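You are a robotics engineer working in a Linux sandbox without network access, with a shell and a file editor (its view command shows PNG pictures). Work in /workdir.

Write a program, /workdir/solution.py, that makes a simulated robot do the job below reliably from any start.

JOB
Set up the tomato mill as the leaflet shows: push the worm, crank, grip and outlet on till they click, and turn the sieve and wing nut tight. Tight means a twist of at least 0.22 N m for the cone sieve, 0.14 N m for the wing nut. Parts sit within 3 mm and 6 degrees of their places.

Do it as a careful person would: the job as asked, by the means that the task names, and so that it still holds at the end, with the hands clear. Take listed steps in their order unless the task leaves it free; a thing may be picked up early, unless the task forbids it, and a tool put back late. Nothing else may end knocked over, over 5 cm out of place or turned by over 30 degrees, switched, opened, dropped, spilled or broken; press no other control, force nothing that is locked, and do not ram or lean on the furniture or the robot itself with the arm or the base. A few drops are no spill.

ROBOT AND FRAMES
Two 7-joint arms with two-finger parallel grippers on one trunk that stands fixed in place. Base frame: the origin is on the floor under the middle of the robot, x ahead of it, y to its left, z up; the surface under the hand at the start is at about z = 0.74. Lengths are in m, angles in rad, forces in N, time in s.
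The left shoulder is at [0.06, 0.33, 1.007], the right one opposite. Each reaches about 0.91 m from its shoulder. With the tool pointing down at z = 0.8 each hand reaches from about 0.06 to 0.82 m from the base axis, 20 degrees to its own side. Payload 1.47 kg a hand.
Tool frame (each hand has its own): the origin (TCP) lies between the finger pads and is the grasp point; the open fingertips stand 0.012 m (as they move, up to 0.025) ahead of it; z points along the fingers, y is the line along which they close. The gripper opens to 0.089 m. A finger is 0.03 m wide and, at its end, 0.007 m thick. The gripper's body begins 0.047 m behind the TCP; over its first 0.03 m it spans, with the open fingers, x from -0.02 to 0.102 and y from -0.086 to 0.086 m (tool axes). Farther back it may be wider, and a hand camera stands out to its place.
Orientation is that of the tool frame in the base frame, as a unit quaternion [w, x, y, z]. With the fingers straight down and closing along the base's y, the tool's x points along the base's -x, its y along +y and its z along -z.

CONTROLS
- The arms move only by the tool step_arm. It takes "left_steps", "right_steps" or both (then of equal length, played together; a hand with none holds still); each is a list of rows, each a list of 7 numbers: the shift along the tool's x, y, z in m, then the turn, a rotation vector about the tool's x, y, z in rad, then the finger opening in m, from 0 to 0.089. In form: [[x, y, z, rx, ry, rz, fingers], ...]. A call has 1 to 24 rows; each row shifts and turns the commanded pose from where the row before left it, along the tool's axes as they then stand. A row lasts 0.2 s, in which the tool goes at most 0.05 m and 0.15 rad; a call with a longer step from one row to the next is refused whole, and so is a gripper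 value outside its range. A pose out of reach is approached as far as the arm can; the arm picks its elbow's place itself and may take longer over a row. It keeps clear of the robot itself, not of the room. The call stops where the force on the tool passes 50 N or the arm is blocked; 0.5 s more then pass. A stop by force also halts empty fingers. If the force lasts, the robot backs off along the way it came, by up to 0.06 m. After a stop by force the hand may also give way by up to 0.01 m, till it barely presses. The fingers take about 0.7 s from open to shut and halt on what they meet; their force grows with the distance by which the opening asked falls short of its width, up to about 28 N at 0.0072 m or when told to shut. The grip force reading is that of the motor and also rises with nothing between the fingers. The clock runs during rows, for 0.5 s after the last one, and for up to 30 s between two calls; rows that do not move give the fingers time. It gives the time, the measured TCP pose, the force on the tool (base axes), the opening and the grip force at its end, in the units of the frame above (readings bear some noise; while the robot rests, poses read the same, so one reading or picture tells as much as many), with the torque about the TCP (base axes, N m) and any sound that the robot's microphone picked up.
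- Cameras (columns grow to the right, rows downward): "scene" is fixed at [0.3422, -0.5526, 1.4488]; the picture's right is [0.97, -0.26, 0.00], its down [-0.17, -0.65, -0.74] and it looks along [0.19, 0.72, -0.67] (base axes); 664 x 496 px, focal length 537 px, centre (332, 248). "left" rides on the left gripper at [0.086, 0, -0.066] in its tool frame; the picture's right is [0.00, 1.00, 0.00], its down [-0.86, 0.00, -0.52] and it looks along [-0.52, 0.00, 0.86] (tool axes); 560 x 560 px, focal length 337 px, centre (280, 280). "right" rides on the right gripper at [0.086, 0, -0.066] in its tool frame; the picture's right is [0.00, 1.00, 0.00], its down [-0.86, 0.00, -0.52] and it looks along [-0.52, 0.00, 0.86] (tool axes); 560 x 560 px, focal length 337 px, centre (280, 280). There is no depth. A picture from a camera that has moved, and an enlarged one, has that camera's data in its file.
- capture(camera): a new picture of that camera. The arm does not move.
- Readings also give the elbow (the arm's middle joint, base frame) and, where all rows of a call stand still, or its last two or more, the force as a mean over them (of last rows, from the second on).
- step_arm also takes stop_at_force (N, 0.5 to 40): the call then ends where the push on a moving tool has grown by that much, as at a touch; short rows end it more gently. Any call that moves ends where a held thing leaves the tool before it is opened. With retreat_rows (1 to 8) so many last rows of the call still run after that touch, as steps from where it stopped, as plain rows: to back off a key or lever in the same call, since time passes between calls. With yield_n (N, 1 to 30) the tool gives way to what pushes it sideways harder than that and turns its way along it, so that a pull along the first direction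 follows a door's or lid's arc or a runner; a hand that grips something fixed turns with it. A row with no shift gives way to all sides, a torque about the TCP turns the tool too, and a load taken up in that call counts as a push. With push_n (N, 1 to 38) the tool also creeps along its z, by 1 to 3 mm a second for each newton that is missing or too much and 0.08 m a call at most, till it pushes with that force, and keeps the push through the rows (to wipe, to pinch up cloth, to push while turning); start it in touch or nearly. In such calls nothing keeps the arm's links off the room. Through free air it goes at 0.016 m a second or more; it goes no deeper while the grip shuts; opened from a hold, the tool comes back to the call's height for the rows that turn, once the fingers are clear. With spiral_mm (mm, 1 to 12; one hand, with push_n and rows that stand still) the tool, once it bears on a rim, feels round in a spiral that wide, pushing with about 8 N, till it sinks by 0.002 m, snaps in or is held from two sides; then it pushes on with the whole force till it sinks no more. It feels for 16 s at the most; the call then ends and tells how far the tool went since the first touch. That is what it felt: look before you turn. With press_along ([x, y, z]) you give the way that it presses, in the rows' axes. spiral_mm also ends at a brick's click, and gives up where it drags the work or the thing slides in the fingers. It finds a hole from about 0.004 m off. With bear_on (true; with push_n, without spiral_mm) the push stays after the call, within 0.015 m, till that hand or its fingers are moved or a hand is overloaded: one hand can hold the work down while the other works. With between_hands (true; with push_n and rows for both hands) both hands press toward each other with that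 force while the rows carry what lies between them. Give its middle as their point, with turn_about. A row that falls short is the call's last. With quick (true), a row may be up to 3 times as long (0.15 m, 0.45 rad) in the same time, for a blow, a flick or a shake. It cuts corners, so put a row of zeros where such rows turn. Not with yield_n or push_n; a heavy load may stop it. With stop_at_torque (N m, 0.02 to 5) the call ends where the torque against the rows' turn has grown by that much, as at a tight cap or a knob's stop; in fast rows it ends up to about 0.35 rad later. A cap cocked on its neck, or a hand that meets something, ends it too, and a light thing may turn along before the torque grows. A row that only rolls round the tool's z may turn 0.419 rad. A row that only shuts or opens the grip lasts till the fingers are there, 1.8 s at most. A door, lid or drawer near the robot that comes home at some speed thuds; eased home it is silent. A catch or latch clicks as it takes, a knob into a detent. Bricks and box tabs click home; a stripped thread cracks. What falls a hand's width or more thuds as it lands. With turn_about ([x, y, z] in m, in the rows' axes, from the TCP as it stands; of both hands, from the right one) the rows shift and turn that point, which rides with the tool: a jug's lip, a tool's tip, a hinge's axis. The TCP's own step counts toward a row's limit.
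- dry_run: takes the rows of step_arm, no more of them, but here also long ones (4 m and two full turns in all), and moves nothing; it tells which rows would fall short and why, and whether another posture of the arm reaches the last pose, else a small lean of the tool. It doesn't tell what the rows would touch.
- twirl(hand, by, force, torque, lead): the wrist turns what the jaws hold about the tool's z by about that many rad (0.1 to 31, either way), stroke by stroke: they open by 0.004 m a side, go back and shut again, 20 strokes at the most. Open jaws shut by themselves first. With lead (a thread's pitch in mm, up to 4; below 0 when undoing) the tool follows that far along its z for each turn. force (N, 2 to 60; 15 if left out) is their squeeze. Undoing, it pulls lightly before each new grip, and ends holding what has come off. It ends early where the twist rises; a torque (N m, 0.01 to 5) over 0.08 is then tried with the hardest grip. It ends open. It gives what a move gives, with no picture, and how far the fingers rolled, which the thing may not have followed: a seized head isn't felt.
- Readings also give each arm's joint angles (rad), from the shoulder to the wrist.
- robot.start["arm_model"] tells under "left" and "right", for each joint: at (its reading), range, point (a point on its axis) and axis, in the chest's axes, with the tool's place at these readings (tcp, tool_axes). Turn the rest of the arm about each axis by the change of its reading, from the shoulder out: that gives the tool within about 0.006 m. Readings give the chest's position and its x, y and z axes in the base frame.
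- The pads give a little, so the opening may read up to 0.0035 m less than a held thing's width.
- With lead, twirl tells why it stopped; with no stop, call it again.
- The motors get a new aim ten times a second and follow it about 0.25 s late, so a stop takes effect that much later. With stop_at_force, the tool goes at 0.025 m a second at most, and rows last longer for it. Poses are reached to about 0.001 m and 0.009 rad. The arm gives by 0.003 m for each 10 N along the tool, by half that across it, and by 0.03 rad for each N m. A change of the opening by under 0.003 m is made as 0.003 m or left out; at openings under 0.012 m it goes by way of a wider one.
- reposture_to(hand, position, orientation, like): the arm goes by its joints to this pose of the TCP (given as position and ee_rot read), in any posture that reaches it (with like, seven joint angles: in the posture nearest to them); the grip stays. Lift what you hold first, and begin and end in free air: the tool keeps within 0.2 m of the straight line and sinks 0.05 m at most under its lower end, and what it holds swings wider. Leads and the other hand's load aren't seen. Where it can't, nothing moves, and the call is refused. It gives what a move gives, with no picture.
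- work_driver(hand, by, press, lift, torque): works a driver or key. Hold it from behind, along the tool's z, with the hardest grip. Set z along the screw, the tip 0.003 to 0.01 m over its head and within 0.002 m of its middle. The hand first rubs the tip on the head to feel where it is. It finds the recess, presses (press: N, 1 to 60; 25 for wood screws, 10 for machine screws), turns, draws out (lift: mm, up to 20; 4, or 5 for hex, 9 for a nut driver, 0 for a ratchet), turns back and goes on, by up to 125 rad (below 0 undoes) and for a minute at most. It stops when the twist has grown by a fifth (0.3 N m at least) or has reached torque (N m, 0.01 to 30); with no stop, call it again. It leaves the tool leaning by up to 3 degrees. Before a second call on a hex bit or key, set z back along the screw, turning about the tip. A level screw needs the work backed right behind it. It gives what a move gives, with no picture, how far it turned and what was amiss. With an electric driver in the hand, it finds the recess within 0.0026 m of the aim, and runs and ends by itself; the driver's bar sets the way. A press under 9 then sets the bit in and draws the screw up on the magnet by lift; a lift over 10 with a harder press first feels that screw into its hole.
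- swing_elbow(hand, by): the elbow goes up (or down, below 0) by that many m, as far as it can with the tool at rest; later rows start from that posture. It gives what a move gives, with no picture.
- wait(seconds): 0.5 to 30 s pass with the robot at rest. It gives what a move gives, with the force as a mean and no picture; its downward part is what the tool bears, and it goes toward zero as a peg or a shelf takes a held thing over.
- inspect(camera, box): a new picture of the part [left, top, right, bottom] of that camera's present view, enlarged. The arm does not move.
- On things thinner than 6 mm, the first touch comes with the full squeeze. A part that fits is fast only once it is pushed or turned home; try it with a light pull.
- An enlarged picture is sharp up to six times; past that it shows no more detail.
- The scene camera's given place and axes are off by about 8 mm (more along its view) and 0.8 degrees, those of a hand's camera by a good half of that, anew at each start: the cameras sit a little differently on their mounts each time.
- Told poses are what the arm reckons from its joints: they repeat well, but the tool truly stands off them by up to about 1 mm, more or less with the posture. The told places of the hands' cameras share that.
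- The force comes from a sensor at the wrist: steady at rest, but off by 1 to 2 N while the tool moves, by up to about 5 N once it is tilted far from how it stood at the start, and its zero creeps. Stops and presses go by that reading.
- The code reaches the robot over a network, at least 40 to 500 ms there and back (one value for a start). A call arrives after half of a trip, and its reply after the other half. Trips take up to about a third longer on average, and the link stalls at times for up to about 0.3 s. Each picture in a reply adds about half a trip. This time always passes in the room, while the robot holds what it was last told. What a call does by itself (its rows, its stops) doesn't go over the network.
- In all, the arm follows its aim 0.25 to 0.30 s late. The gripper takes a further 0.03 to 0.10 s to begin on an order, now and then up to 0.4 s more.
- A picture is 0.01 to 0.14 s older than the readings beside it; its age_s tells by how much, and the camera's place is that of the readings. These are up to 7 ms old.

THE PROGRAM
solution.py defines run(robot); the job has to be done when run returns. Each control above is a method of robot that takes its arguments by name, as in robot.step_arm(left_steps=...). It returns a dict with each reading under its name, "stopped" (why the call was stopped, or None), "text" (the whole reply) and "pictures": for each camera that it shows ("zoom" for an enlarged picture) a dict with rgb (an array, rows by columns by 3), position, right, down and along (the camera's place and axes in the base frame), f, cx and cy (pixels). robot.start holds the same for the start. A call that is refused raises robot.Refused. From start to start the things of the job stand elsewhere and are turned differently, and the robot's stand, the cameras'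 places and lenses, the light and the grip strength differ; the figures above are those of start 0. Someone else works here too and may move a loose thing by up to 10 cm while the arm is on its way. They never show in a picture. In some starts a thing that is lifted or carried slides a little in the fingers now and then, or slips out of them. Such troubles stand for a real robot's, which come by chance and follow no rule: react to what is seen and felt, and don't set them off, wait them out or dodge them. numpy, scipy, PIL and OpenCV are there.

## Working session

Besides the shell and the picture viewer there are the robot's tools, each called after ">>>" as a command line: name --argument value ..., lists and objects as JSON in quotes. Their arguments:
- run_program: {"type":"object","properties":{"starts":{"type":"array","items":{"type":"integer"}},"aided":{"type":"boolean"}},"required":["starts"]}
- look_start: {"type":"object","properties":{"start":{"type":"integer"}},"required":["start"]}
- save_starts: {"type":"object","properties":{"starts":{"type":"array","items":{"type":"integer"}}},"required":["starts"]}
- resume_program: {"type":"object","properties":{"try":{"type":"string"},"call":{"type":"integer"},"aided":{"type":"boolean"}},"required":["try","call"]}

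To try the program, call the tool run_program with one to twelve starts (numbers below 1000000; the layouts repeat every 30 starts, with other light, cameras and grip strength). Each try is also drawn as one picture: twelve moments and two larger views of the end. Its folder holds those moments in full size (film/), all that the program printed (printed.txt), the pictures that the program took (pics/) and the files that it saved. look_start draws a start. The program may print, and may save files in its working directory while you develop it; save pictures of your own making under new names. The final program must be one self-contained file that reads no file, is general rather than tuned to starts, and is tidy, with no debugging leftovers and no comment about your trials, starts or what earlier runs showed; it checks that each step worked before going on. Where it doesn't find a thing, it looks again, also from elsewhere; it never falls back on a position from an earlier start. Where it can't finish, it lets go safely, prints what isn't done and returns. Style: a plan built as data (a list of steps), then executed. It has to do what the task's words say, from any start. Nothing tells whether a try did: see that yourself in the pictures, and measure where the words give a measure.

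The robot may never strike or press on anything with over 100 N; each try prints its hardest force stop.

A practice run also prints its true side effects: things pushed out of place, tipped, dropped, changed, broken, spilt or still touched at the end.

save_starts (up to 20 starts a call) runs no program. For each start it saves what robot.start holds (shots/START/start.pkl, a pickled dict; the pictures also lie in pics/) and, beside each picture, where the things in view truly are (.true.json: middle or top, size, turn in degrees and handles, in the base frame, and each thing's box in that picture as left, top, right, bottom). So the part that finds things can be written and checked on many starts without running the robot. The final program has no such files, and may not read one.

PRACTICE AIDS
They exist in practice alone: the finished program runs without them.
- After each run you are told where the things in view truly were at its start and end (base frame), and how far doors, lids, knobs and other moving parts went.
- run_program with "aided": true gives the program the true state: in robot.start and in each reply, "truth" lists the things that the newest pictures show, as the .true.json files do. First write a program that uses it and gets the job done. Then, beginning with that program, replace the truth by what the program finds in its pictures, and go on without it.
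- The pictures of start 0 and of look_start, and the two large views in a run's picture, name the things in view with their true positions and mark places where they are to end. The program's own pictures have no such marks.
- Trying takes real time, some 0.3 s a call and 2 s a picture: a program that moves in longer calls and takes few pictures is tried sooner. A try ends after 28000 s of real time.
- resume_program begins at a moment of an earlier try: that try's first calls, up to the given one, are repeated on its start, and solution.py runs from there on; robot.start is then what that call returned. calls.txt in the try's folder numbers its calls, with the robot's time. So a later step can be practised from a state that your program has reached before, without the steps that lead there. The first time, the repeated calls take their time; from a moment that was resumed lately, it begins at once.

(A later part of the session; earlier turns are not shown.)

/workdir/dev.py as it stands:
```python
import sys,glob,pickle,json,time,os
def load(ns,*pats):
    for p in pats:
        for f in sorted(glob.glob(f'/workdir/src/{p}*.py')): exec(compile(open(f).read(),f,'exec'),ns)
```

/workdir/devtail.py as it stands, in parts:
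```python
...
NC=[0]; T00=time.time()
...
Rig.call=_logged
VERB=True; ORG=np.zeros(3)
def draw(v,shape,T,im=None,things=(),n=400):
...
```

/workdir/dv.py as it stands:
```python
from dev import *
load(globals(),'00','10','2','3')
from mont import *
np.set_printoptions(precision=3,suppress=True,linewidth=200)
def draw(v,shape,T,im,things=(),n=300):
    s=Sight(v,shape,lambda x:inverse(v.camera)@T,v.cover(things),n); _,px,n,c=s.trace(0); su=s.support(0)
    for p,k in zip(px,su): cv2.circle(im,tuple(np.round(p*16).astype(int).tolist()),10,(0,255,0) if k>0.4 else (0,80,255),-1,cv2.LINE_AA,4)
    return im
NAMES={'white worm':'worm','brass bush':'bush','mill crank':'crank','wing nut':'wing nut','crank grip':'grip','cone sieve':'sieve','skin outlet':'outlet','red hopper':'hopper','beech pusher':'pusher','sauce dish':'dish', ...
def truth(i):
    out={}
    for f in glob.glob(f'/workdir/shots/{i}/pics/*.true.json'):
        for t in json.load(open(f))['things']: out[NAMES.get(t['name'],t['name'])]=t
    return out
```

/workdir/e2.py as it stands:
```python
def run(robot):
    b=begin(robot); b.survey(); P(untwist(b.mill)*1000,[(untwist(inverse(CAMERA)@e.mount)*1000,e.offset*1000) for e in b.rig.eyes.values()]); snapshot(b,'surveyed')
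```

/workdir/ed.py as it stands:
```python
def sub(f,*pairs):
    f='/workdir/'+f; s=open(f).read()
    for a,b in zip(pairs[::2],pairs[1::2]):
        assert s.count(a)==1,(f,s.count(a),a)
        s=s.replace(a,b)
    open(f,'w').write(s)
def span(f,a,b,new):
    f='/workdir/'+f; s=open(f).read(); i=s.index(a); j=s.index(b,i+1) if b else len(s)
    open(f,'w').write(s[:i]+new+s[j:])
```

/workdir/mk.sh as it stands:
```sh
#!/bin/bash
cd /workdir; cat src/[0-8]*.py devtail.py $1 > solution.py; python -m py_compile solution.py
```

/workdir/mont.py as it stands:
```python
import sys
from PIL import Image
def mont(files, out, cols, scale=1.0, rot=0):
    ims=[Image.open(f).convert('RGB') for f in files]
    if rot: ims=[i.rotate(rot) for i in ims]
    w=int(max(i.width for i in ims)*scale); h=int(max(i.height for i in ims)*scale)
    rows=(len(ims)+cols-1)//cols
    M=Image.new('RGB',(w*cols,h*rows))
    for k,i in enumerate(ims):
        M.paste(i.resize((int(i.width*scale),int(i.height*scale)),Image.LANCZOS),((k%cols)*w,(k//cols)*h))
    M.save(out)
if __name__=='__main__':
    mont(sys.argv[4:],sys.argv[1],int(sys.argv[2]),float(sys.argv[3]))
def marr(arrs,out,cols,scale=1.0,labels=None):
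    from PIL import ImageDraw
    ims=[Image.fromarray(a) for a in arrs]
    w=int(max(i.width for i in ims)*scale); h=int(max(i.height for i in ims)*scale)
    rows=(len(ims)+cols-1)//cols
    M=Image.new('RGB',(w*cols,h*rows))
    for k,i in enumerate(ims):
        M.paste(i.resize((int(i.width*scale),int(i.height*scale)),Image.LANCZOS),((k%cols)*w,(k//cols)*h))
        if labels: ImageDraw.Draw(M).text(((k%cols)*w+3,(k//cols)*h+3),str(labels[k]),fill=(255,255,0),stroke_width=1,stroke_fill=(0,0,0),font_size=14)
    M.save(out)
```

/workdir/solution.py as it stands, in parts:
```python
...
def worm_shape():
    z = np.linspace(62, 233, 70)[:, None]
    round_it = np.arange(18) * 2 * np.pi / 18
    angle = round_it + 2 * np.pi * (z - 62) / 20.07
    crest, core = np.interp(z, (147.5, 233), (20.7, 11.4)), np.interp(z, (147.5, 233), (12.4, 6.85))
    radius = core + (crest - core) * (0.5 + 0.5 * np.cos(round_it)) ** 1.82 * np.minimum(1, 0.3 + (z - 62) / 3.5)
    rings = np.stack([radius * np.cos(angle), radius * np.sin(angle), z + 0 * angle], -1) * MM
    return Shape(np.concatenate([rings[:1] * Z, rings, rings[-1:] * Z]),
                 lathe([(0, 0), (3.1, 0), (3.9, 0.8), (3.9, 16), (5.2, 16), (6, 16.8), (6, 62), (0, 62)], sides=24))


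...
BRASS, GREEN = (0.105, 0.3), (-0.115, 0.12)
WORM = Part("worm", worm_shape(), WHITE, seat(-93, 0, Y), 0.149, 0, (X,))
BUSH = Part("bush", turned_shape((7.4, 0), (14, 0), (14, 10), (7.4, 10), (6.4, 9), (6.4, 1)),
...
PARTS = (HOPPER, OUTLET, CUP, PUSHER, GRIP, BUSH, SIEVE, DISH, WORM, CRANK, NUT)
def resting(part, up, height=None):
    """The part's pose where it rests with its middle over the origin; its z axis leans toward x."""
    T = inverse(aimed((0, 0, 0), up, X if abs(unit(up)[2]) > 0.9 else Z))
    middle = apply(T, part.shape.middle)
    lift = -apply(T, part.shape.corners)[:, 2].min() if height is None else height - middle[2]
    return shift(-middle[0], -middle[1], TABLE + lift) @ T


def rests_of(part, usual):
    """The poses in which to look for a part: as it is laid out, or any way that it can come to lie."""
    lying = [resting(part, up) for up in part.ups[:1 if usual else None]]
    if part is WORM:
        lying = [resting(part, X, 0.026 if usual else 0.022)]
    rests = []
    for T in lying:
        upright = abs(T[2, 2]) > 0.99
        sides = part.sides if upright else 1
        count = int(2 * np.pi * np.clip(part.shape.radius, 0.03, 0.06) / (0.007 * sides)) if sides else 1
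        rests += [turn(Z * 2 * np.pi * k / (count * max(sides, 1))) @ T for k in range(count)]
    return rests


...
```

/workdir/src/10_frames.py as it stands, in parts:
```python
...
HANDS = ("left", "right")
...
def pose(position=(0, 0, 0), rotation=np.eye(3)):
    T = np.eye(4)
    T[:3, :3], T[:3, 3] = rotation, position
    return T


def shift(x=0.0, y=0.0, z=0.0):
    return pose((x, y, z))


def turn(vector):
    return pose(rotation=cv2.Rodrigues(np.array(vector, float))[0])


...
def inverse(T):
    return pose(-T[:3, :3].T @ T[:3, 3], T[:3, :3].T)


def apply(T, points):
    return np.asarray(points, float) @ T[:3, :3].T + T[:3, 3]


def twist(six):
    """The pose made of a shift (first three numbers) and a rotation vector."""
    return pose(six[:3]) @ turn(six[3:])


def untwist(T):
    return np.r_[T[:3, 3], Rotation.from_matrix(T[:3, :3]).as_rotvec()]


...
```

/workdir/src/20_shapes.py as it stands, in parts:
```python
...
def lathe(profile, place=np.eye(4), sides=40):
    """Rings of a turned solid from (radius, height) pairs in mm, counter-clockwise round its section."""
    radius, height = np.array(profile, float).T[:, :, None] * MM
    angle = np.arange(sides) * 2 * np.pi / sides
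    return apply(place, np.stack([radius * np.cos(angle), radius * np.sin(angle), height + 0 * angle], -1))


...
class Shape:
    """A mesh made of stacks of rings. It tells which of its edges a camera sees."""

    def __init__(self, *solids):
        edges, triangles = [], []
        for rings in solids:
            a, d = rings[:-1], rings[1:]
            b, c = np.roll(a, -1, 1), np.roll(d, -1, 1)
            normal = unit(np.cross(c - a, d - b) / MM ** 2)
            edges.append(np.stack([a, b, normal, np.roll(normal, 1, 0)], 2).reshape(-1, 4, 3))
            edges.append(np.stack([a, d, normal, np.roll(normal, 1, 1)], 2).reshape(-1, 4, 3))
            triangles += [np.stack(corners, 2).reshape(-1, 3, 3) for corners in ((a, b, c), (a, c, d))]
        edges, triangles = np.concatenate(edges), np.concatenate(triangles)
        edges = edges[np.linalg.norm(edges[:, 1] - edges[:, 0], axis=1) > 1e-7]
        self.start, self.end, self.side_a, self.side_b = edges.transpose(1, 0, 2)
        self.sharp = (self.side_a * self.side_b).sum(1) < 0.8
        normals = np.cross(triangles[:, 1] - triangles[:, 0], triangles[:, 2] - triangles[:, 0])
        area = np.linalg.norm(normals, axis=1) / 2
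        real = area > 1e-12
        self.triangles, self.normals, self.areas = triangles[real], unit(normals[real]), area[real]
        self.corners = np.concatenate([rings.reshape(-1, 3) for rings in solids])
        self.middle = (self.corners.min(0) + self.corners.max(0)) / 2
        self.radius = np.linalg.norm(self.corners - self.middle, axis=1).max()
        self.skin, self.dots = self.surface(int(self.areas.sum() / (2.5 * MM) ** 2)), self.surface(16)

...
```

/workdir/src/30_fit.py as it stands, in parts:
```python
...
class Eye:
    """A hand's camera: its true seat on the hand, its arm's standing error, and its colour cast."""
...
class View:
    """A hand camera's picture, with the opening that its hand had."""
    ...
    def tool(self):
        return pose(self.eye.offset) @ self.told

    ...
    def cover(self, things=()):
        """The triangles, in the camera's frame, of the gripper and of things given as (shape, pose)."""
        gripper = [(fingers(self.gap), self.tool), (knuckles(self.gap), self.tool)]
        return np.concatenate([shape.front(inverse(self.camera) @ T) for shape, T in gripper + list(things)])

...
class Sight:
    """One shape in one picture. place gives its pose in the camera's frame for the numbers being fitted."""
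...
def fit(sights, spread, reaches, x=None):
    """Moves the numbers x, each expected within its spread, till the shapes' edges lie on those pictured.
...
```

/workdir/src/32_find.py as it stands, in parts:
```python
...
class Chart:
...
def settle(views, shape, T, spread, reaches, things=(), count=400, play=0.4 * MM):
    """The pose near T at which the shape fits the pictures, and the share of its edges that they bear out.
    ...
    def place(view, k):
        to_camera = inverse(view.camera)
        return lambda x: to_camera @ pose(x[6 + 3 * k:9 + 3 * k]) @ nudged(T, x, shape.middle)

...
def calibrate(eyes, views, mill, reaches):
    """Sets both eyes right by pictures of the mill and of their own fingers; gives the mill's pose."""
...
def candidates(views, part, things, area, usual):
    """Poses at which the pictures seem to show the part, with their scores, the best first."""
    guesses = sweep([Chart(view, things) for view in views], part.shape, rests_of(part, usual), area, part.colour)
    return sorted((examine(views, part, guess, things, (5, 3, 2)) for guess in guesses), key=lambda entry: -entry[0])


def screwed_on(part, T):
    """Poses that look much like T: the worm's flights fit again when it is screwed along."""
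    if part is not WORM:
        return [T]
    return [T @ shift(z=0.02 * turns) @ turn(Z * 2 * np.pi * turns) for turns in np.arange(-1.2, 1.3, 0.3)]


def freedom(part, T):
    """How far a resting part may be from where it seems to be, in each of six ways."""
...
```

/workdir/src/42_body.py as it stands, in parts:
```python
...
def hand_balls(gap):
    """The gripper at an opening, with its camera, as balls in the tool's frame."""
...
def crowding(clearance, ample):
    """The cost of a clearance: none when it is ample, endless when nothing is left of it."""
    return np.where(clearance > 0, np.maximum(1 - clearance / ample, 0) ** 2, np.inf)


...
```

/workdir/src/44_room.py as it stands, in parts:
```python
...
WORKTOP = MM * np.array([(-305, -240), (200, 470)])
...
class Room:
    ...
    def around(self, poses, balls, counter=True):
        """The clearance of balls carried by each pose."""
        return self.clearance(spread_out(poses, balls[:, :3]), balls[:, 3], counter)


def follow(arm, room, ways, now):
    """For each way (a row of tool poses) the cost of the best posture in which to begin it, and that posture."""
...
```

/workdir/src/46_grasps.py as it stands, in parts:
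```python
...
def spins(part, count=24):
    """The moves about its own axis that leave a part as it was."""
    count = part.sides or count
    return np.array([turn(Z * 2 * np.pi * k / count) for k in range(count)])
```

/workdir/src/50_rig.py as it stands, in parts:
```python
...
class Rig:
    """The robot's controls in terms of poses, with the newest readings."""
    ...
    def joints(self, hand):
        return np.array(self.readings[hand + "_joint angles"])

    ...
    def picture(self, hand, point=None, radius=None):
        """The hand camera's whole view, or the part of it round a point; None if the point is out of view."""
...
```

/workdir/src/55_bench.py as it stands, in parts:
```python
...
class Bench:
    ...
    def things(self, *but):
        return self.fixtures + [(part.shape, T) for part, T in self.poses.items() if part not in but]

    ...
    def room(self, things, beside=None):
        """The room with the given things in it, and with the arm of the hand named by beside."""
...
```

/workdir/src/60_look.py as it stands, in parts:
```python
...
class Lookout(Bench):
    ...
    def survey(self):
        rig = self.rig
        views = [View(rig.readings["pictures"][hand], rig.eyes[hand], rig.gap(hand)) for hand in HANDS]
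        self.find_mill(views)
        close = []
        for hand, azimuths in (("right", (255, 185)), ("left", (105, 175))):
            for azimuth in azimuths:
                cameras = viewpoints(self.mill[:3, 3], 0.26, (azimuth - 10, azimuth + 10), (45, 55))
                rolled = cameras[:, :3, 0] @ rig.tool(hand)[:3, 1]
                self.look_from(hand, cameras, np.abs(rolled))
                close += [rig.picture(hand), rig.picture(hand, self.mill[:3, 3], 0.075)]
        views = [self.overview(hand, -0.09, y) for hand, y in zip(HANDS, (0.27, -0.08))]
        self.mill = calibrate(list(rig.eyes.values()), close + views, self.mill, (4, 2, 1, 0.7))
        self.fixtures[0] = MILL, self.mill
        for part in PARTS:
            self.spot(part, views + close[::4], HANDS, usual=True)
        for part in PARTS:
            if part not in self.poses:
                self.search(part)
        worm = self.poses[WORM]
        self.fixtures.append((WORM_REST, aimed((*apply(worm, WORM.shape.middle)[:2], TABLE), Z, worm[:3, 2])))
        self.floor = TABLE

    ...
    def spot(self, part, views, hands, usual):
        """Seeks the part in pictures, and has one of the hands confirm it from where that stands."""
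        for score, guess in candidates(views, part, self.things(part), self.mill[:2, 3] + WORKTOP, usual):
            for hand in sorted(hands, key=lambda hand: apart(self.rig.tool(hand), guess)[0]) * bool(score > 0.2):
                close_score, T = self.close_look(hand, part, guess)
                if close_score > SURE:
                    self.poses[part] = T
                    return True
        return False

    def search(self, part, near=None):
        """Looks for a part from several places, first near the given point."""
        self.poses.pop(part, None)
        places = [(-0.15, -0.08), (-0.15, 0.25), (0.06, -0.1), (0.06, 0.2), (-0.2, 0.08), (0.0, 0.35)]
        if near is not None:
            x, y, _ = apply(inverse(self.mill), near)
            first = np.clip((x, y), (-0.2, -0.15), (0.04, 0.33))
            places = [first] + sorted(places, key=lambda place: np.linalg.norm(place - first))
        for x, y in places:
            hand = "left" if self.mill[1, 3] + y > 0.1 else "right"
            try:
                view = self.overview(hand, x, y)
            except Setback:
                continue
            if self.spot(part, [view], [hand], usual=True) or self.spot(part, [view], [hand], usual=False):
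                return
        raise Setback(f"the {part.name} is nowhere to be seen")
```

View /workdir/v/m1.png

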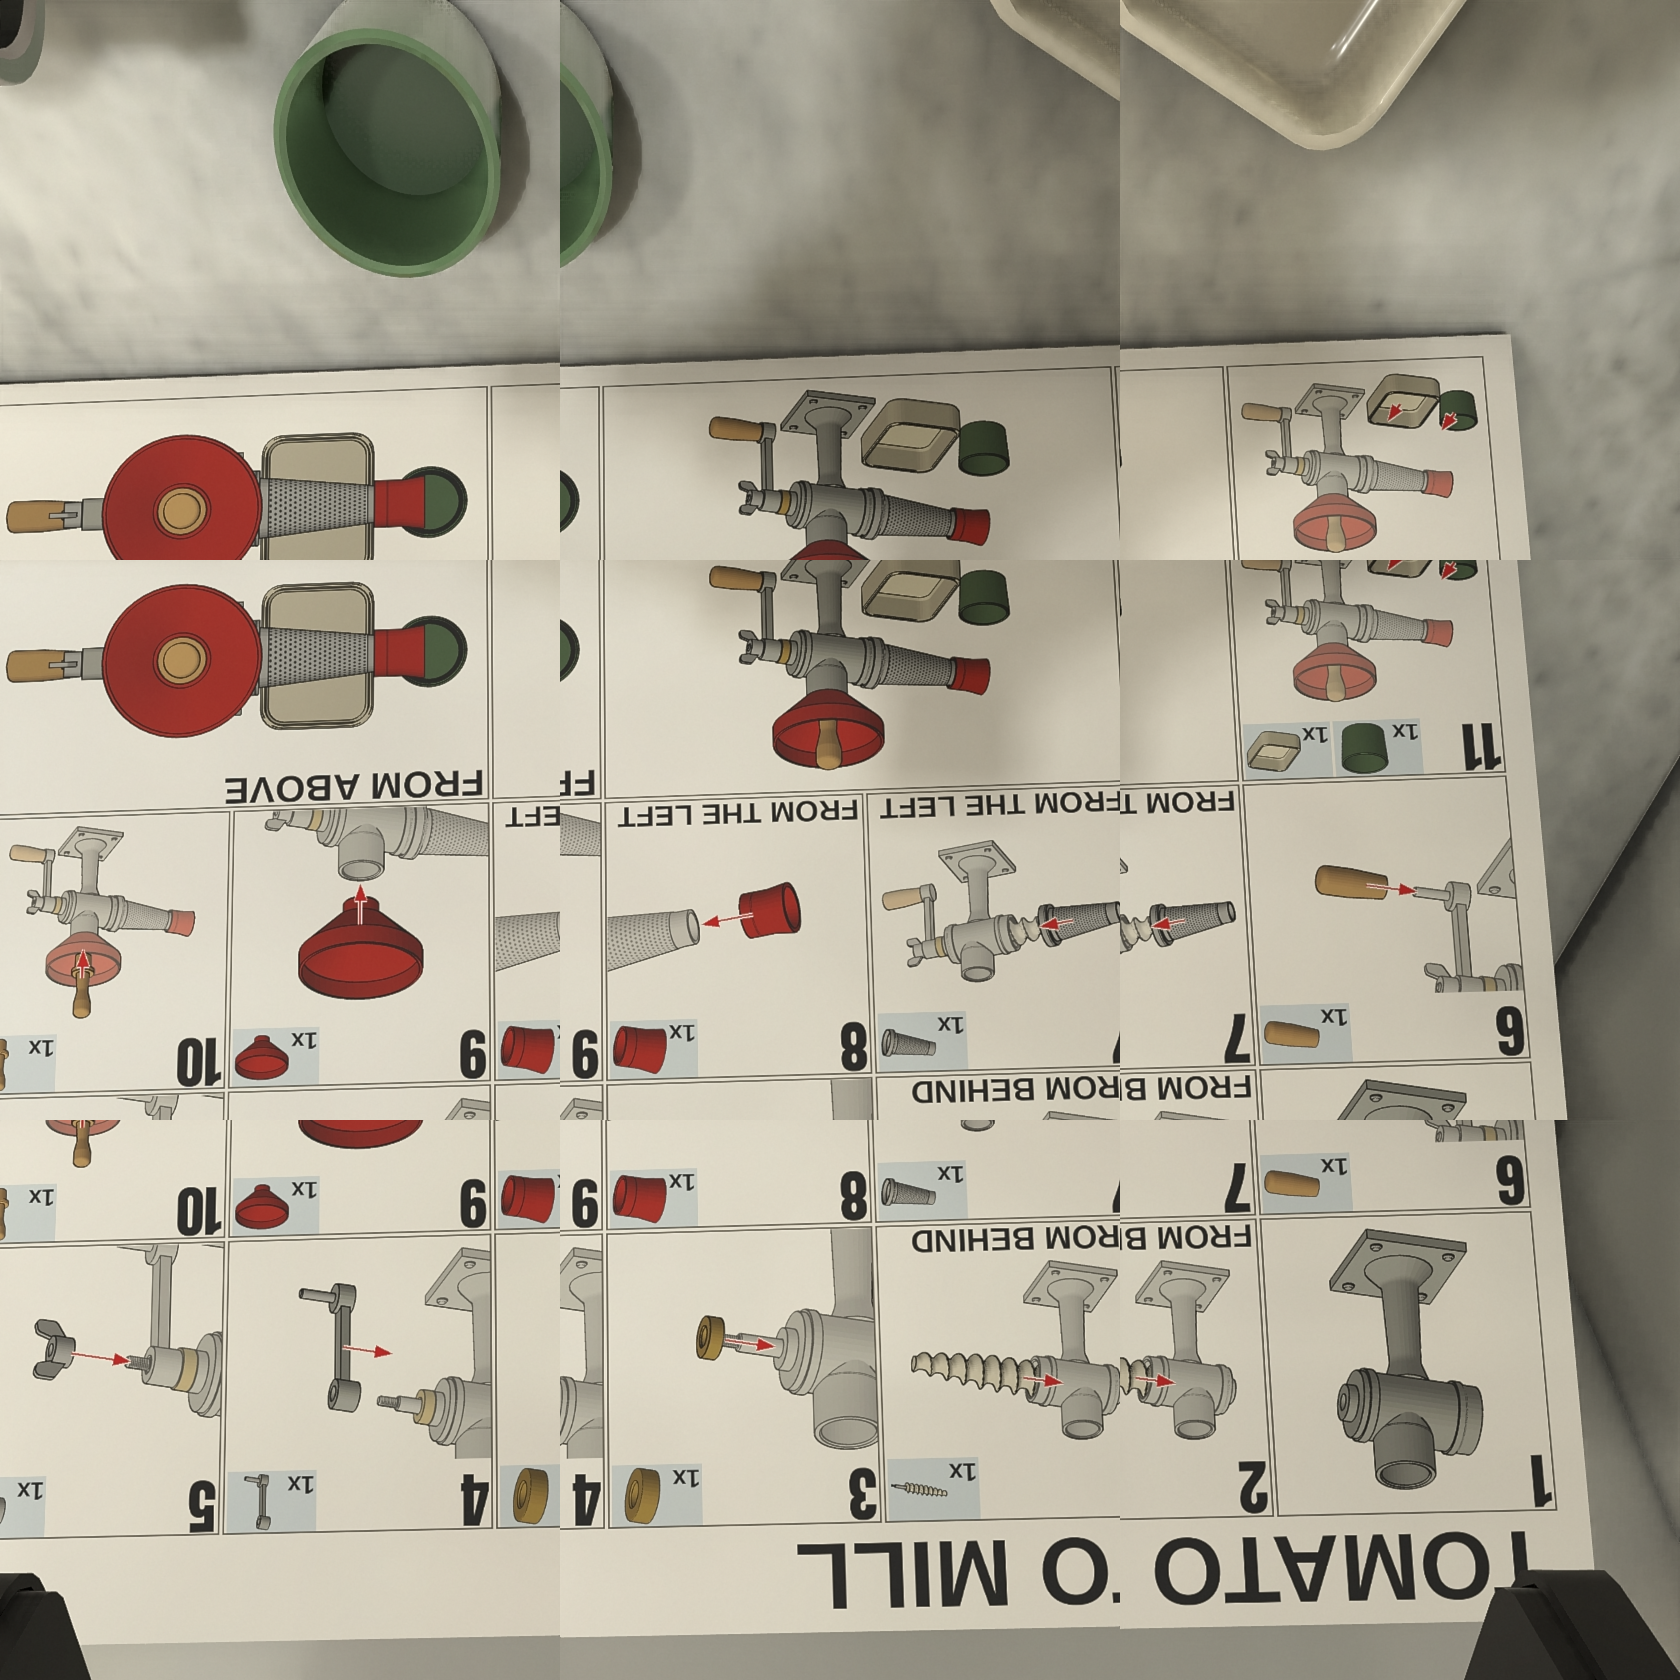

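```bash
cd /workdir && ./lg 007 200 | grep -i "worm\|nut" | head -40; ls runs/007_start0/pics | grep png | tr '\n' ' '; python mont.py v/m1.png 3 1.0 runs/007_start0/pics/037_zoom.png runs/007_start0/pics/051_zoom.png runs/007_start0/pics/061_zoom.png runs/007_start0/037_look_worm.jpg runs/007_start0/051_look_worm.jpg runs/007_start0/061_look_worm.jpg; cat runs/007_start0/pics/037_zoom.json
```

```text
[ 37] close_look right worm 0.4 [430.86 168.61 766.43] moved [0.24 0.25]
[ 38] close_look left worm 0.34 [431.39 180.72 766.23] moved [ 12.25 143.71]
[ 39] close_look left worm 0.21 [430.55 226.85 762.49] moved [ 12.24 143.97]
[ 40] close_look right worm 0.24 [429.75 221.64 764.05] moved [17.5  36.26]
[ 42] close_look right wing nut 0.0 [ 376.55 -178.28  752.48] moved [0. 0.]
[ 42] close_look left wing nut 0.0 [ 376.55 -178.28  752.48] moved [0. 0.]
[ 43] close_look right wing nut 0.24 [424.72  65.36 752.25] moved [1.72 3.19]
[ 44] close_look left wing nut 0.22 [425.11  70.15 752.26] moved [3.1  1.21]
[ 45] close_look right wing nut 0.0 [ 371.27 -210.48  752.49] moved [0. 0.]
[ 45] close_look left wing nut 0.0 [ 371.27 -210.48  752.49] moved [0. 0.]
[ 46] close_look left wing nut 0.2 [456.85 207.07 752.46] moved [1.71 3.05]
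[ 47] close_look right wing nut 0.23 [455.14 206.74 752.47] moved [0.32 5.43]
[ 51] close_look right worm 0.36 [430.62 166.66 765.92] moved [0.26 0.79]
[ 52] close_look right worm 0.22 [434.99 221.48 765.58] moved [ 12.75 143.43]
[ 53] close_look right worm 0.2 [431.23 227.23 765.01] moved [19.52 36.33]
[ 54] close_look right worm 0.25 [430.04 142.05 767.36] moved [24.2  72.29]
[ 55] close_look right worm 0.37 [430.31 169.74 763.65] moved [0.9  0.53]
[ 56] close_look right worm 0.22 [432.2  205.36 761.31] moved [25.42 73.33]
[ 57] close_look right worm 0.18 [409.35 319.38 761.98] moved [2.19 1.21]
[ 61] close_look left worm 0.34 [431.22 178.68 765.37] moved [  5.87 108.2 ]
[ 62] close_look left worm 0.28 [432.32 192.84 765.3 ] moved [24.21 71.89]
[ 63] close_look left worm 0.35 [430.96 178.3  763.94] moved [  6.26 107.86]
[ 64] close_look left worm 0.38 [430.95 170.6  764.43] moved [  6.24 107.71]
[ 71] close_look left worm 0.38 [429.89 177.26 765.83] moved [ 11.76 143.9 ]
[ 72] close_look left worm 0.34 [430.97 175.29 767.4 ] moved [ 13.4  107.85]
[ 73] close_look left worm 0.34 [429.02 177.28 764.55] moved [ 17.65 144.03]
[ 81] close_look right worm 0.25 [431.31 173.88 765.3 ] moved [ 12.62 143.53]
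[ 82] close_look right worm 0.34 [431.21 173.34 764.49] moved [  6.28 108.  ]
[ 86] close_look left worm 0.33 [430.32 167.19 766.05] moved [  6.57 108.23]
[ 87] close_look left worm 0.14 [363.59  95.62 766.14] moved [ 15.66 144.  ]
[ 88] close_look left worm 0.35 [429.72 166.66 764.98] moved [ 11.52 143.87]
[ 89] close_look left worm 0.15 [422.91  47.71 762.12] moved [25.42 36.26]
[ 90] close_look left worm 0.15 [352.44  85.1  761.72] moved [19.87 35.98]
000_left.png 000_right.png 000_scene.png 008_right.png 009_zoom.png 013_right.png 014_zoom.png 020_left.png 021_zoom.png 026_left.png 027_zoom.png 030_left.png 034_right.png 035_zoom.png 036_zoom.png 038_zoom.png 039_zoom.png 040_zoom.png 041_zoom.png 043_zoom.png 044_zoom.png 046_zoom.png 048_zoom.png 049_zoom.png 050_zoom.png 052_zoom.png 054_zoom.png 056_zoom.png 057_zoom.png 058_zoom.png 059_zoom.png 060_zoom.png 063_right.png 064_zoom.png 066_zoom.png 067_zoom.png 068_zoom.png 069_zoom.png 071_zoom.png 072_zoom.png 075_left.png 076_zoom.png 078_zoom.png 079_zoom.png 081_zoom.png 084_right.png 088_left.png 089_zoom.png 090_zoom.png 092_zoom.png 100_right.png 101_zoom.png 103_zoom.png 106_left.png 108_zoom.png 109_zoom.png 110_zoom.png 112_zoom.png 113_zoom.png Traceback (most recent call last):
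  File "/workdir/mont.py", line 13, in <module>
    mont(sys.argv[4:],sys.argv[1],int(sys.argv[2]),float(sys.argv[3]))
    ~~~~^^^^^^^^^^^^^^^^^^^^^^^^^^^^^^^^^^^^^^^^^^^^^^^^^^^^^^^^^^^^^^
  File "/workdir/mont.py", line 4, in mont
    ims=[Image.open(f).convert('RGB') for f in files]
         ~~~~~~~~~~^^^
    fp = builtins.open(filename, "rb")
FileNotFoundError: [Errno 2] No such file or directory: 'runs/007_start0/pics/037_zoom.png'
cat: runs/007_start0/pics/037_zoom.json: No such file or directory
```

View /workdir/v/m1.png

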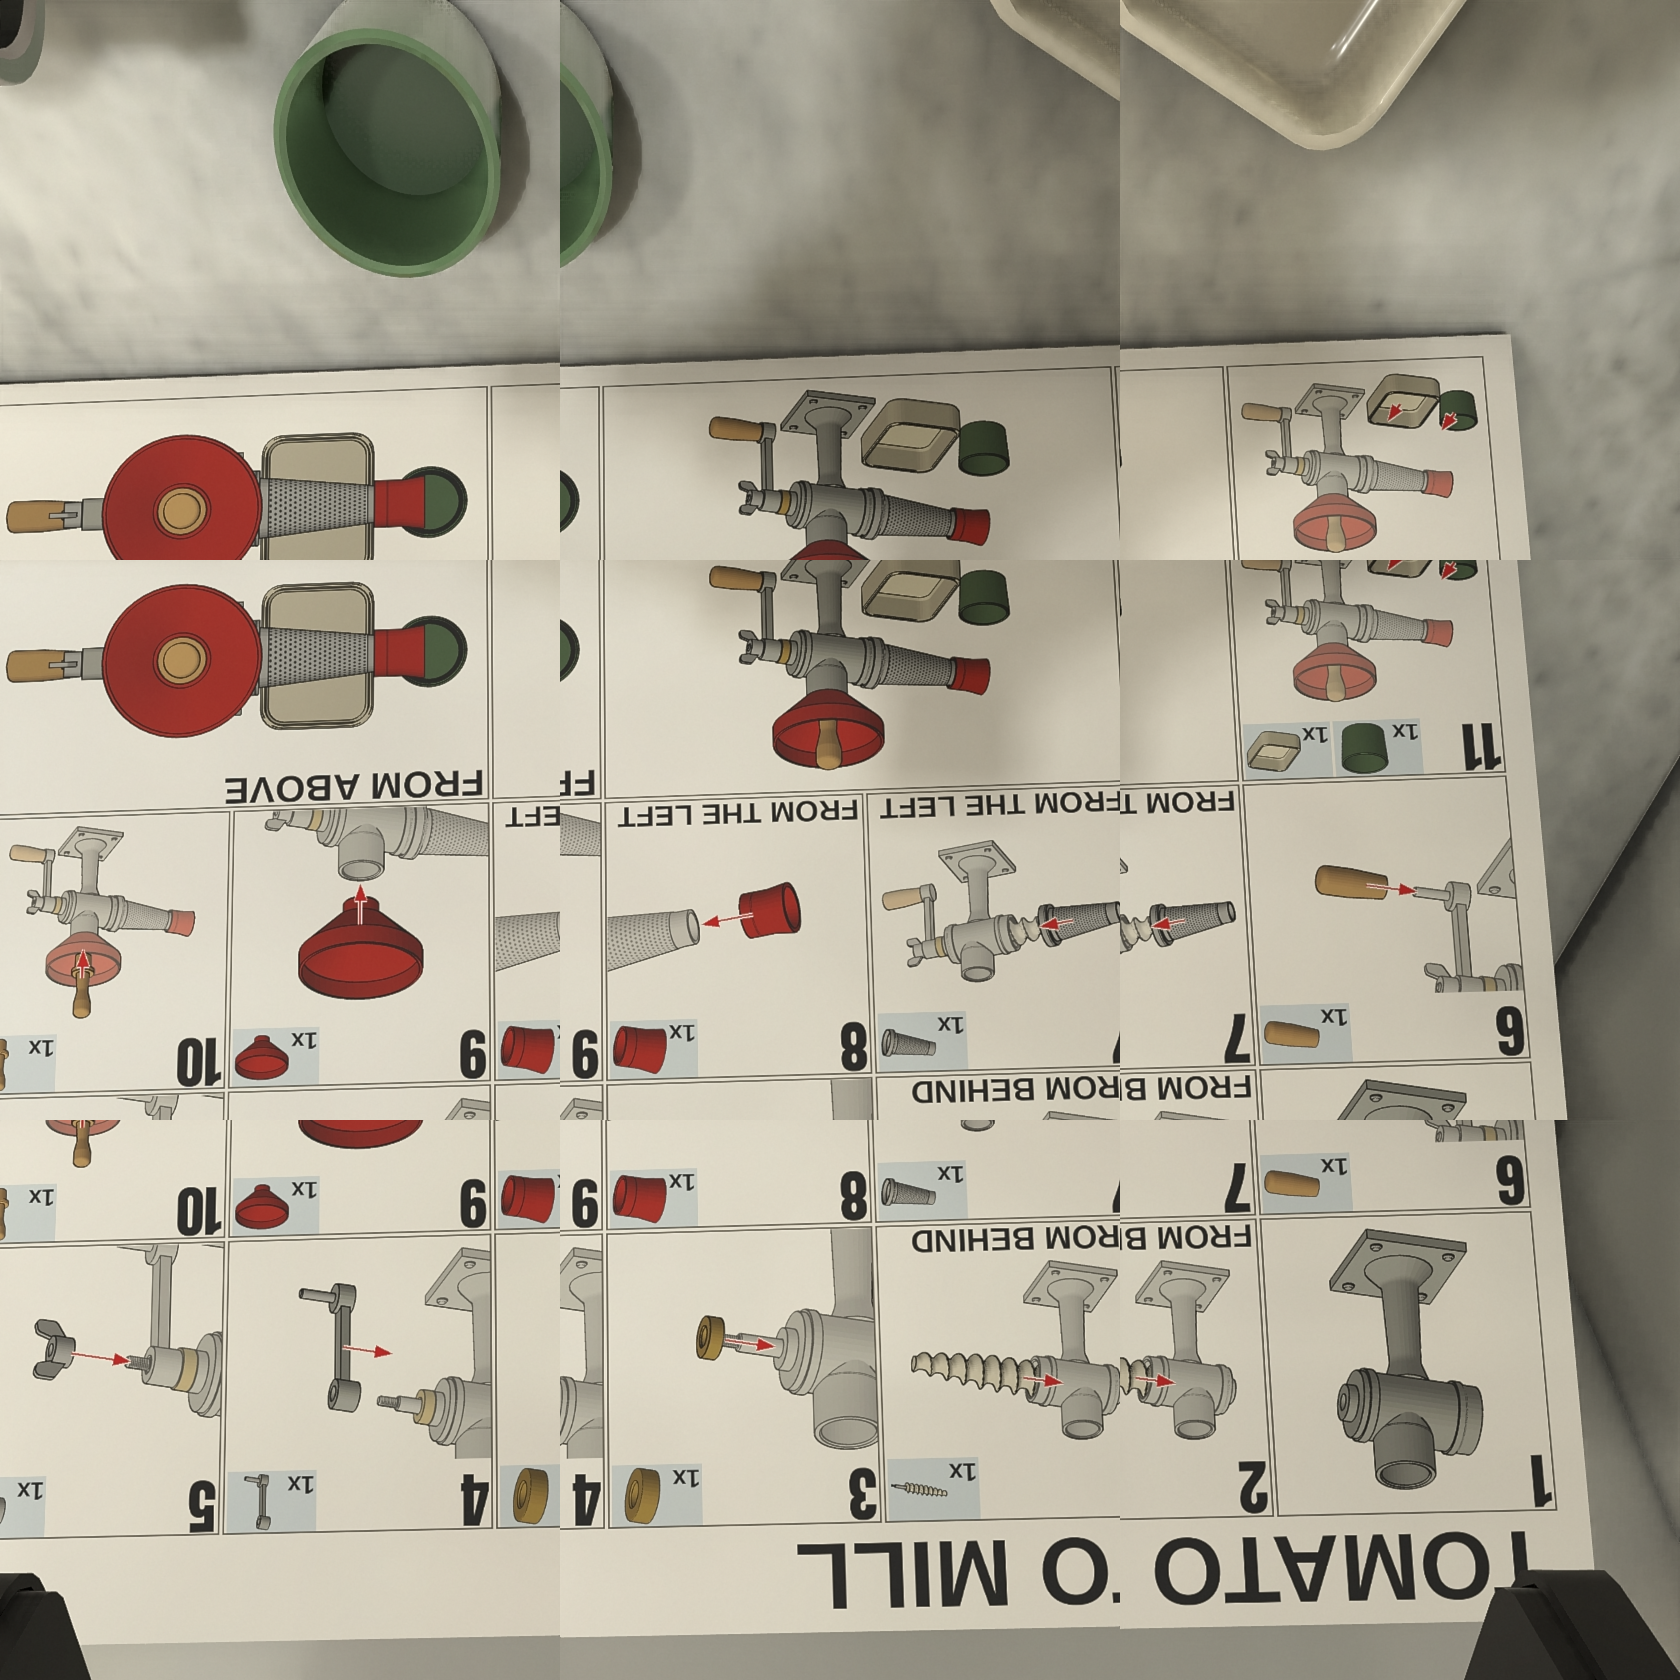

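```bash
cd /workdir && cat runs/007_start0/pics/046_zoom.json; python - <<'E'
from ed import *
sub('src/20_shapes.py','''    """A mesh made of stacks of rings. It tells which of its edges a camera sees."""

    def __init__(self, *solids):
        edges, triangles = [], []
        for rings in solids:''','''    """A mesh made of stacks of rings; smooth ones have no creases. It tells which edges a camera sees."""

    def __init__(self, *solids, smooth=()):
        edges, triangles, solids = [], [], (*smooth, *solids)
        for rings in solids:''',
'''        edges, triangles = np.concatenate(edges), np.concatenate(triangles)
        edges = edges[np.linalg.norm(edges[:, 1] - edges[:, 0], axis=1) > 1e-7]
        self.start, self.end, self.side_a, self.side_b = edges.transpose(1, 0, 2)
        self.sharp = (self.side_a * self.side_b).sum(1) < 0.8
''','''        creased = np.concatenate([np.full(len(run), k >= 2 * len(smooth)) for k, run in enumerate(edges)])
        edges, triangles = np.concatenate(edges), np.concatenate(triangles)
        real = np.linalg.norm(edges[:, 1] - edges[:, 0], axis=1) > 1e-7
        self.start, self.end, self.side_a, self.side_b = edges[real].transpose(1, 0, 2)
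        self.sharp = creased[real] & ((self.side_a * self.side_b).sum(1) < 0.8)
''')
sub('src/25_parts.py','''    return Shape(np.concatenate([rings[:1] * Z, rings, rings[-1:] * Z]),
                 lathe([(0, 0), (3.1, 0), (3.9, 0.8), (3.9, 16), (5.2, 16), (6, 16.8), (6, 62), (0, 62)], sides=24))''',
'''    return Shape(lathe([(0, 0), (3.1, 0), (3.9, 0.8), (3.9, 16), (5.2, 16), (6, 16.8), (6, 62), (0, 62)], sides=24),
                 smooth=[np.concatenate([rings[:1] * Z, rings, rings[-1:] * Z])])''')
sub('devtail.py','''VERB=True;''','''_pic=Rig.picture; META=[]
def _pic2(self,hand,*a,**k):
    v=_pic(self,hand,*a,**k)
    if v is not None:
        META.append(dict(n=NC[0],hand=hand,eye=dict(v.eye.__dict__),gap=v.gap,told=v.told,f=v.f,centre=v.centre)); pickle.dump(META,open('meta.pkl','wb')); self.last=v
    return v
Rig.picture=_pic2
VERB=True;''')
E
cat >> dv.py <<'E'
def pic(f):
    d=json.load(open(f[:-4]+'.json')); d['rgb']=np.array(Image.open(f).convert('RGB')); return d
def mkeye(d):
    e=Eye.__new__(Eye); e.__dict__.update(d); return e
def rundir(r): return sorted(glob.glob(f'/workdir/runs/{int(r):03d}*'))[-1]
def runviews(r,only=None):
    d=rundir(r); fs=[f for f in sorted(glob.glob(d+'/pics/*.png'),key=lambda f:int(os.path.basename(f).split('_')[0])) if '/000_' not in f]
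    M=pickle.load(open(d+'/meta.pkl','rb')); fs=fs[-len(M):]
    return {m['n']:View(pic(f),mkeye(m['eye']),m['gap']) for m,f in zip(M,fs) if only is None or m['n'] in only}
E
```

```text
{"position": [0.5612, -0.058, 1.1585], "right": [1.0, -0.0072, -0.0016], "down": [-0.0071, -1.0, 0.0029], "along": [-0.0016, -0.0029, -1.0], "f": 835.6, "cx": 555.0, "cy": 693.8, "age_s": 0.052}
```

```bash
cd /workdir && cat > t7.py <<'E'
from dv import *
S=pickle.load(open('runs/006_start0/state_75.pkl','rb')); E={h:mkeye(S['eyes'][h]) for h in HANDS}
print({h:list(e.__dict__) for h,e in E.items()})
L=[(46,'right'),(48,'left'),(64,'right'),(76,'left'),(89,'left'),(108,'left')]
ims=[]
for n,h in L:
    v=View(pic(f'runs/007_start0/pics/{n:03d}_zoom.png'),E[h],0.0889)
    g=shift(.431,.171)@turn(Z*np.radians(88))@resting(WORM,X,0.026)
    out=[]
    for sp in np.arange(0,360,30):
        T,s=settle([v],WORM.shape,g@turn(Z*np.radians(sp)),freedom(WORM,g),(4,2.5,1.5,1,.7),(),400)
        out.append((s,sp,T))
    s,sp,T=max(out,key=lambda e:e[0]); print(n,s,sp,apply(T,WORM.shape.middle),T[2,:3],np.round([o[0] for o in out],2))
    ims+=[v.rgb,draw(v,WORM.shape,T,v.rgb.copy(),n=400)]
marr(ims[:8],'v/m1.png',4,0.9)
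E
OMP_NUM_THREADS=1 python t7.py
```

```text
Traceback (most recent call last):
  File "/workdir/t7.py", line 2, in <module>
    S=pickle.load(open('runs/006_start0/state_75.pkl','rb')); E={h:mkeye(S['eyes'][h]) for h in HANDS}
                                                                         ~^^^^^^^^
KeyError: 'eyes'
```

```bash
cd /workdir && python - <<'E'
from ed import *
sub('t7.py',"S=pickle.load(open('runs/006_start0/state_75.pkl','rb')); E={h:mkeye(S['eyes'][h]) for h in HANDS}\nprint({h:list(e.__dict__) for h,e in E.items()})",
"""D='runs/007_start0/pics/'
E={h:Eye(pic(D+f'000_{h}.png')) for h in HANDS}
V=[View(pic(D+f'000_{h}.png'),E[h],.0889) for h in HANDS]
mill=calibrate(list(E.values()),V,shift(.65,.019,.87),(14,10,7,5,3,2,1))
V=[View(pic(D+f'{n}.png'),E[h],.0889) for n,h in [('008_right','right'),('009_zoom','right'),('013_right','right'),('014_zoom','right'),('020_left','left'),('021_zoom','left'),('026_left','left'),('027_zoom','left'),('030_left','left'),('034_right','right')]]
mill=calibrate(list(E.values()),V,mill,(4,2,1,.7)); print(untwist(mill))""")
E
OMP_NUM_THREADS=1 python t7.py
```

```text
[ 0.65   0.018  0.87   0.    -0.    -0.001]
46 0.5860711868244123 180 [0.43  0.171 0.765] [-1.    -0.01   0.004] [0.21 0.21 0.26 0.52 0.56 0.57 0.59 0.54 0.57 0.46 0.37 0.26]
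48 0.6297784863486611 150 [0.431 0.169 0.767] [-0.875 -0.484  0.021] [0.18 0.19 0.3  0.55 0.58 0.63 0.62 0.58 0.58 0.55 0.27 0.21]
64 0.5937758901082532 180 [0.431 0.171 0.765] [-1.     0.     0.005] [0.21 0.28 0.29 0.49 0.56 0.57 0.59 0.58 0.53 0.49 0.31 0.24]
76 0.6300379605385067 180 [0.431 0.171 0.767] [-1.     0.006  0.007] [0.19 0.25 0.28 0.53 0.59 0.62 0.63 0.62 0.58 0.56 0.57 0.28]
89 0.55640970409744 150 [0.43  0.169 0.767] [-0.872 -0.488  0.03 ] [0.18 0.2  0.49 0.5  0.51 0.56 0.53 0.55 0.54 0.52 0.22 0.2 ]
108 0.5979836488559304 180 [0.43  0.171 0.765] [-1.     0.016 -0.002] [0.09 0.23 0.5  0.54 0.55 0.57 0.6  0.51 0.54 0.55 0.14 0.12]
```

View /workdir/v/m1.png

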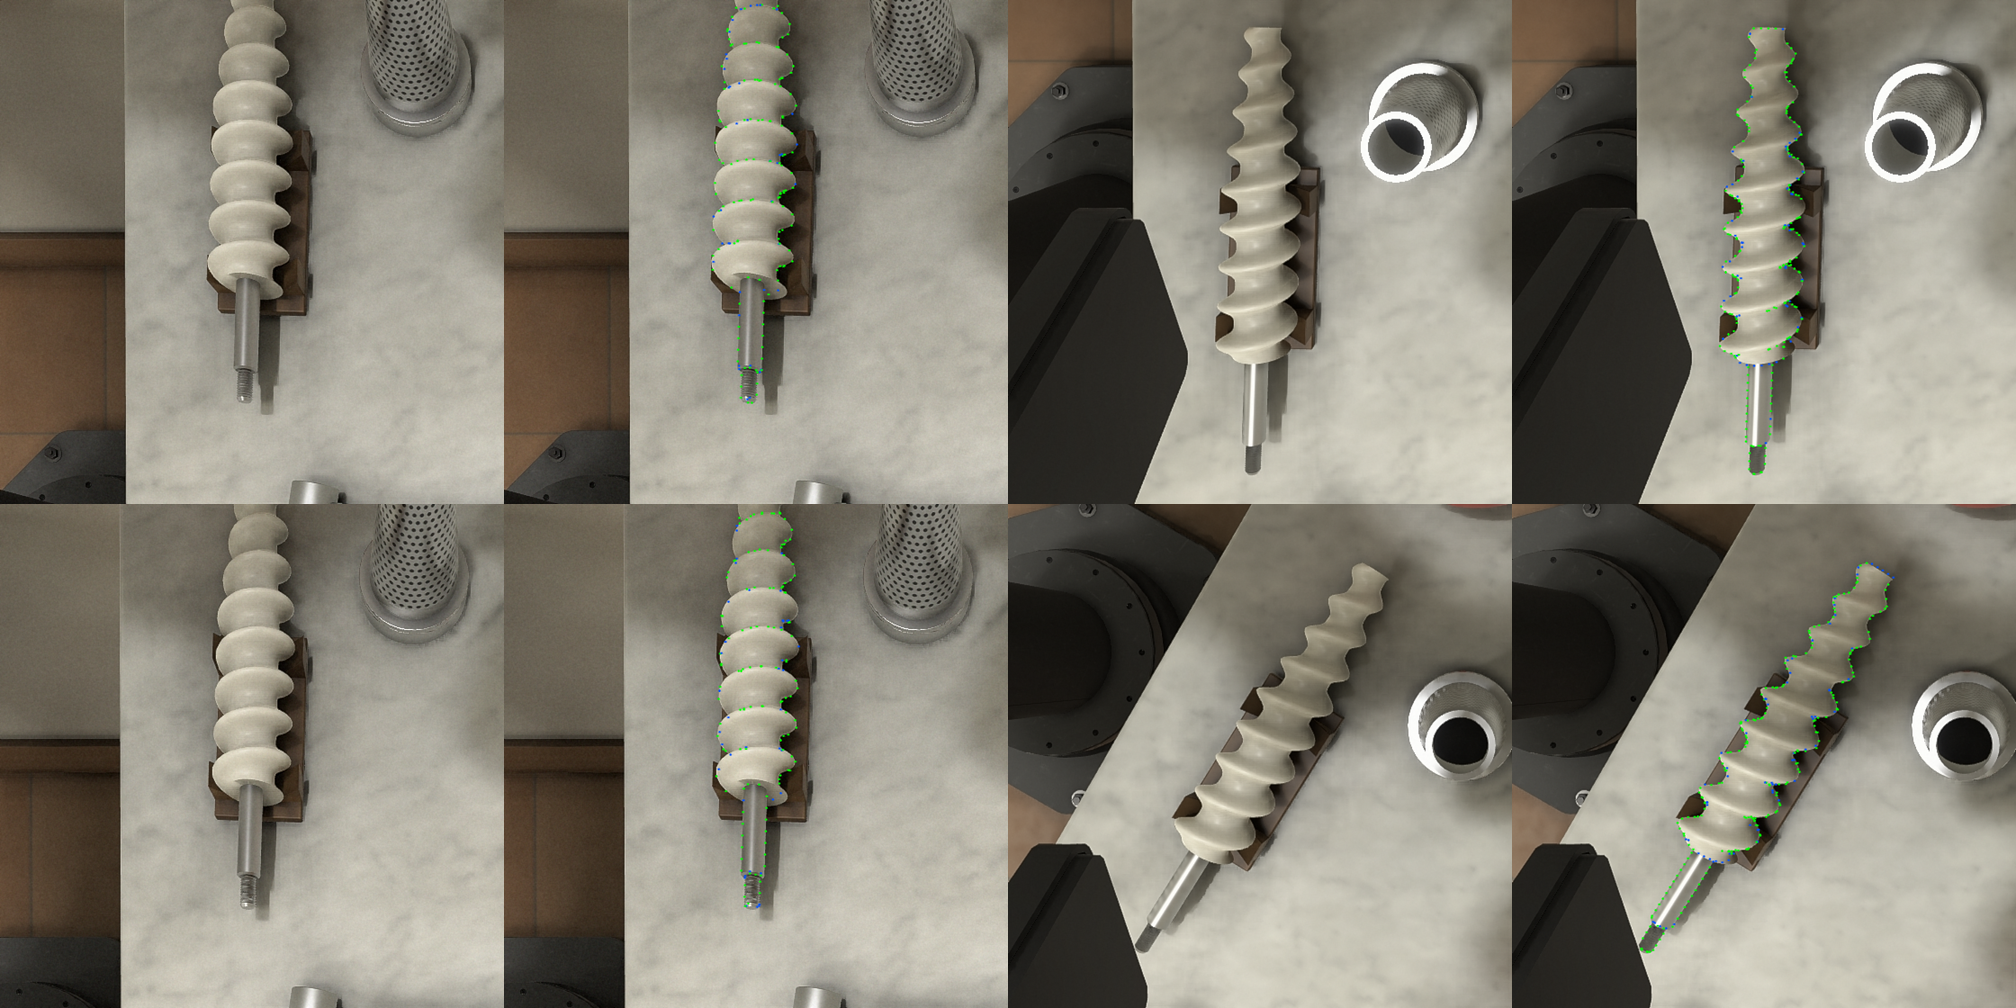

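```bash
cd /workdir && python - <<'E'
from ed import *
sub('src/25_parts.py','0.149, 0, (X,))','0.149, 0, (-X,))','resting(part, X, 0.026','resting(part, -X, 0.026')
sub('src/32_find.py','np.arange(-1.2, 1.3, 0.3)]','np.linspace(-1, 1, 9)]')
sub('src/60_look.py','''        for part in PARTS:
            self.spot(part, views + close[::4], HANDS, usual=True)
        for part in PARTS:
            if part not in self.poses:
                self.search(part)
''','''        hunches = [self.spot(part, views + close[::4], HANDS, usual=True) for part in PARTS]
        for part, hunch in zip(PARTS, hunches):
            if part not in self.poses:
                self.search(part, hunch)
''','''        """Seeks the part in pictures, and has one of the hands confirm it from where that stands."""
        for score, guess in candidates(views, part, self.things(part), self.mill[:2, 3] + WORKTOP, usual):
''','''        """Seeks the part in pictures, and notes it if one of the hands confirms it; gives its likeliest place."""
        found = candidates(views, part, self.things(part), self.mill[:2, 3] + WORKTOP, usual)
        for score, guess in found:
''','''                    self.poses[part] = T
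                    return True
        return False
''','''                    self.poses[part] = T
                    return T[:3, 3]
        return found[0][1][:3, 3] if found else None
''','''            if self.spot(part, [view], [hand], usual=True) or self.spot(part, [view], [hand], usual=False):
                return
''','''            for usual in (True, False):
                self.spot(part, [view], [hand], usual)
                if part in self.poses:
                    return
''')
E
cat > src/70_carry.py <<'E'
# ---------------------------------------------------------------- picking and carrying

HOVER = 0.06    # the hand comes to a part, and leaves it, straight over this distance
LIFT = 0.04
AHEAD = 0.012   # a part is lined up this far before it meets its place


def staged(tools, *steps):
    """Ways made of a list of tool poses, each with every step of the form (move in the room, move of the tool)."""
    return np.stack([outer @ tools @ inner for outer, inner in steps], 1)


def backed(*distances):
    return [(np.eye(4), shift(z=-distance)) for distance in distances]


def drawn(direction, *distances):
    return [(pose(direction * distance), np.eye(4)) for distance in distances]


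class Carrier(Lookout):
    """Picks parts up and carries them."""

    def rate(self, hand, ways, balls, without=()):
        """The cost of each way for a hand made of the given balls, and the posture in which to begin it."""
        known = self.fixtures[::2] + [(part.shape, self.poses[part]) for part in self.mounted if part not in without]
        loose = self.things(*without, *self.mounted)[1:2] + self.things(*without, *self.mounted)[3:]
        costs = (0.5 * crowding(self.room(known).around(ways, balls).min(1) - 0.0005, 0.012)
                 + 2 * crowding(self.room(loose).around(ways, balls, counter=False).min(1) - 0.003, 0.02))
        q, free = np.zeros((len(ways), 7)), np.isfinite(costs)
        reach, q[free] = follow(self.rig.arms[hand], self.room(self.things(*without)), ways[free], self.rig.joints(hand))
        costs[free] += reach
        return costs, q

    def picking(self, hand, part, T, grasp, without=()):
        """The handiest way to take the part at T with a grasp: cost, posture, the tool's pose in T."""
        holds = spins(part) @ grasp.tool
        ways = staged(T @ holds, *backed(HOVER, HOVER / 2, 0), *drawn(Z, LIFT))
        costs, q = self.rate(hand, ways, hand_balls(grasp.opening), (part, *without))
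        best = np.argmin(costs)
        return costs[best], q[best], holds[best]

    def placing(self, hand, part, goal, travel, grasp, without=()):
        """The handiest way to slide the part to a goal: cost, posture, the part's pose at the goal."""
        goals = goal @ spins(part)
        ways = staged(goals @ grasp.tool, *drawn(goal[:3, 2], travel + AHEAD, travel / 2), *backed(0, HOVER / 2, HOVER))
        costs, q = self.rate(hand, ways, hand_balls(grasp.opening), (part, *without))
        best = np.argmin(costs)
        return costs[best], q[best], goals[best]

    def look_at_load(self, hand):
        """Measures how the part sits in the fingers; gives the share of its edges that bear that out."""
        rig, (part, T) = self.rig, self.held[hand]
        view = rig.picture(hand, apply(rig.tool(hand) @ T, part.shape.middle), part.shape.radius + 0.008)
        to_camera = inverse(view.eye.mount)
        sight = Sight(view, part.shape, lambda x: to_camera @ twist(x) @ T, view.cover())
        x, support = fit([sight], (0.002, 0.0005, 0.002, 0.02, 0.1, 0.02), (4, 2.5, 1.5, 1, 0.6))
        self.held[hand] = part, twist(x) @ T
        return support


Fitter = Carrier


E
./mk.sh e2.py
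```

```text
(no output)
```

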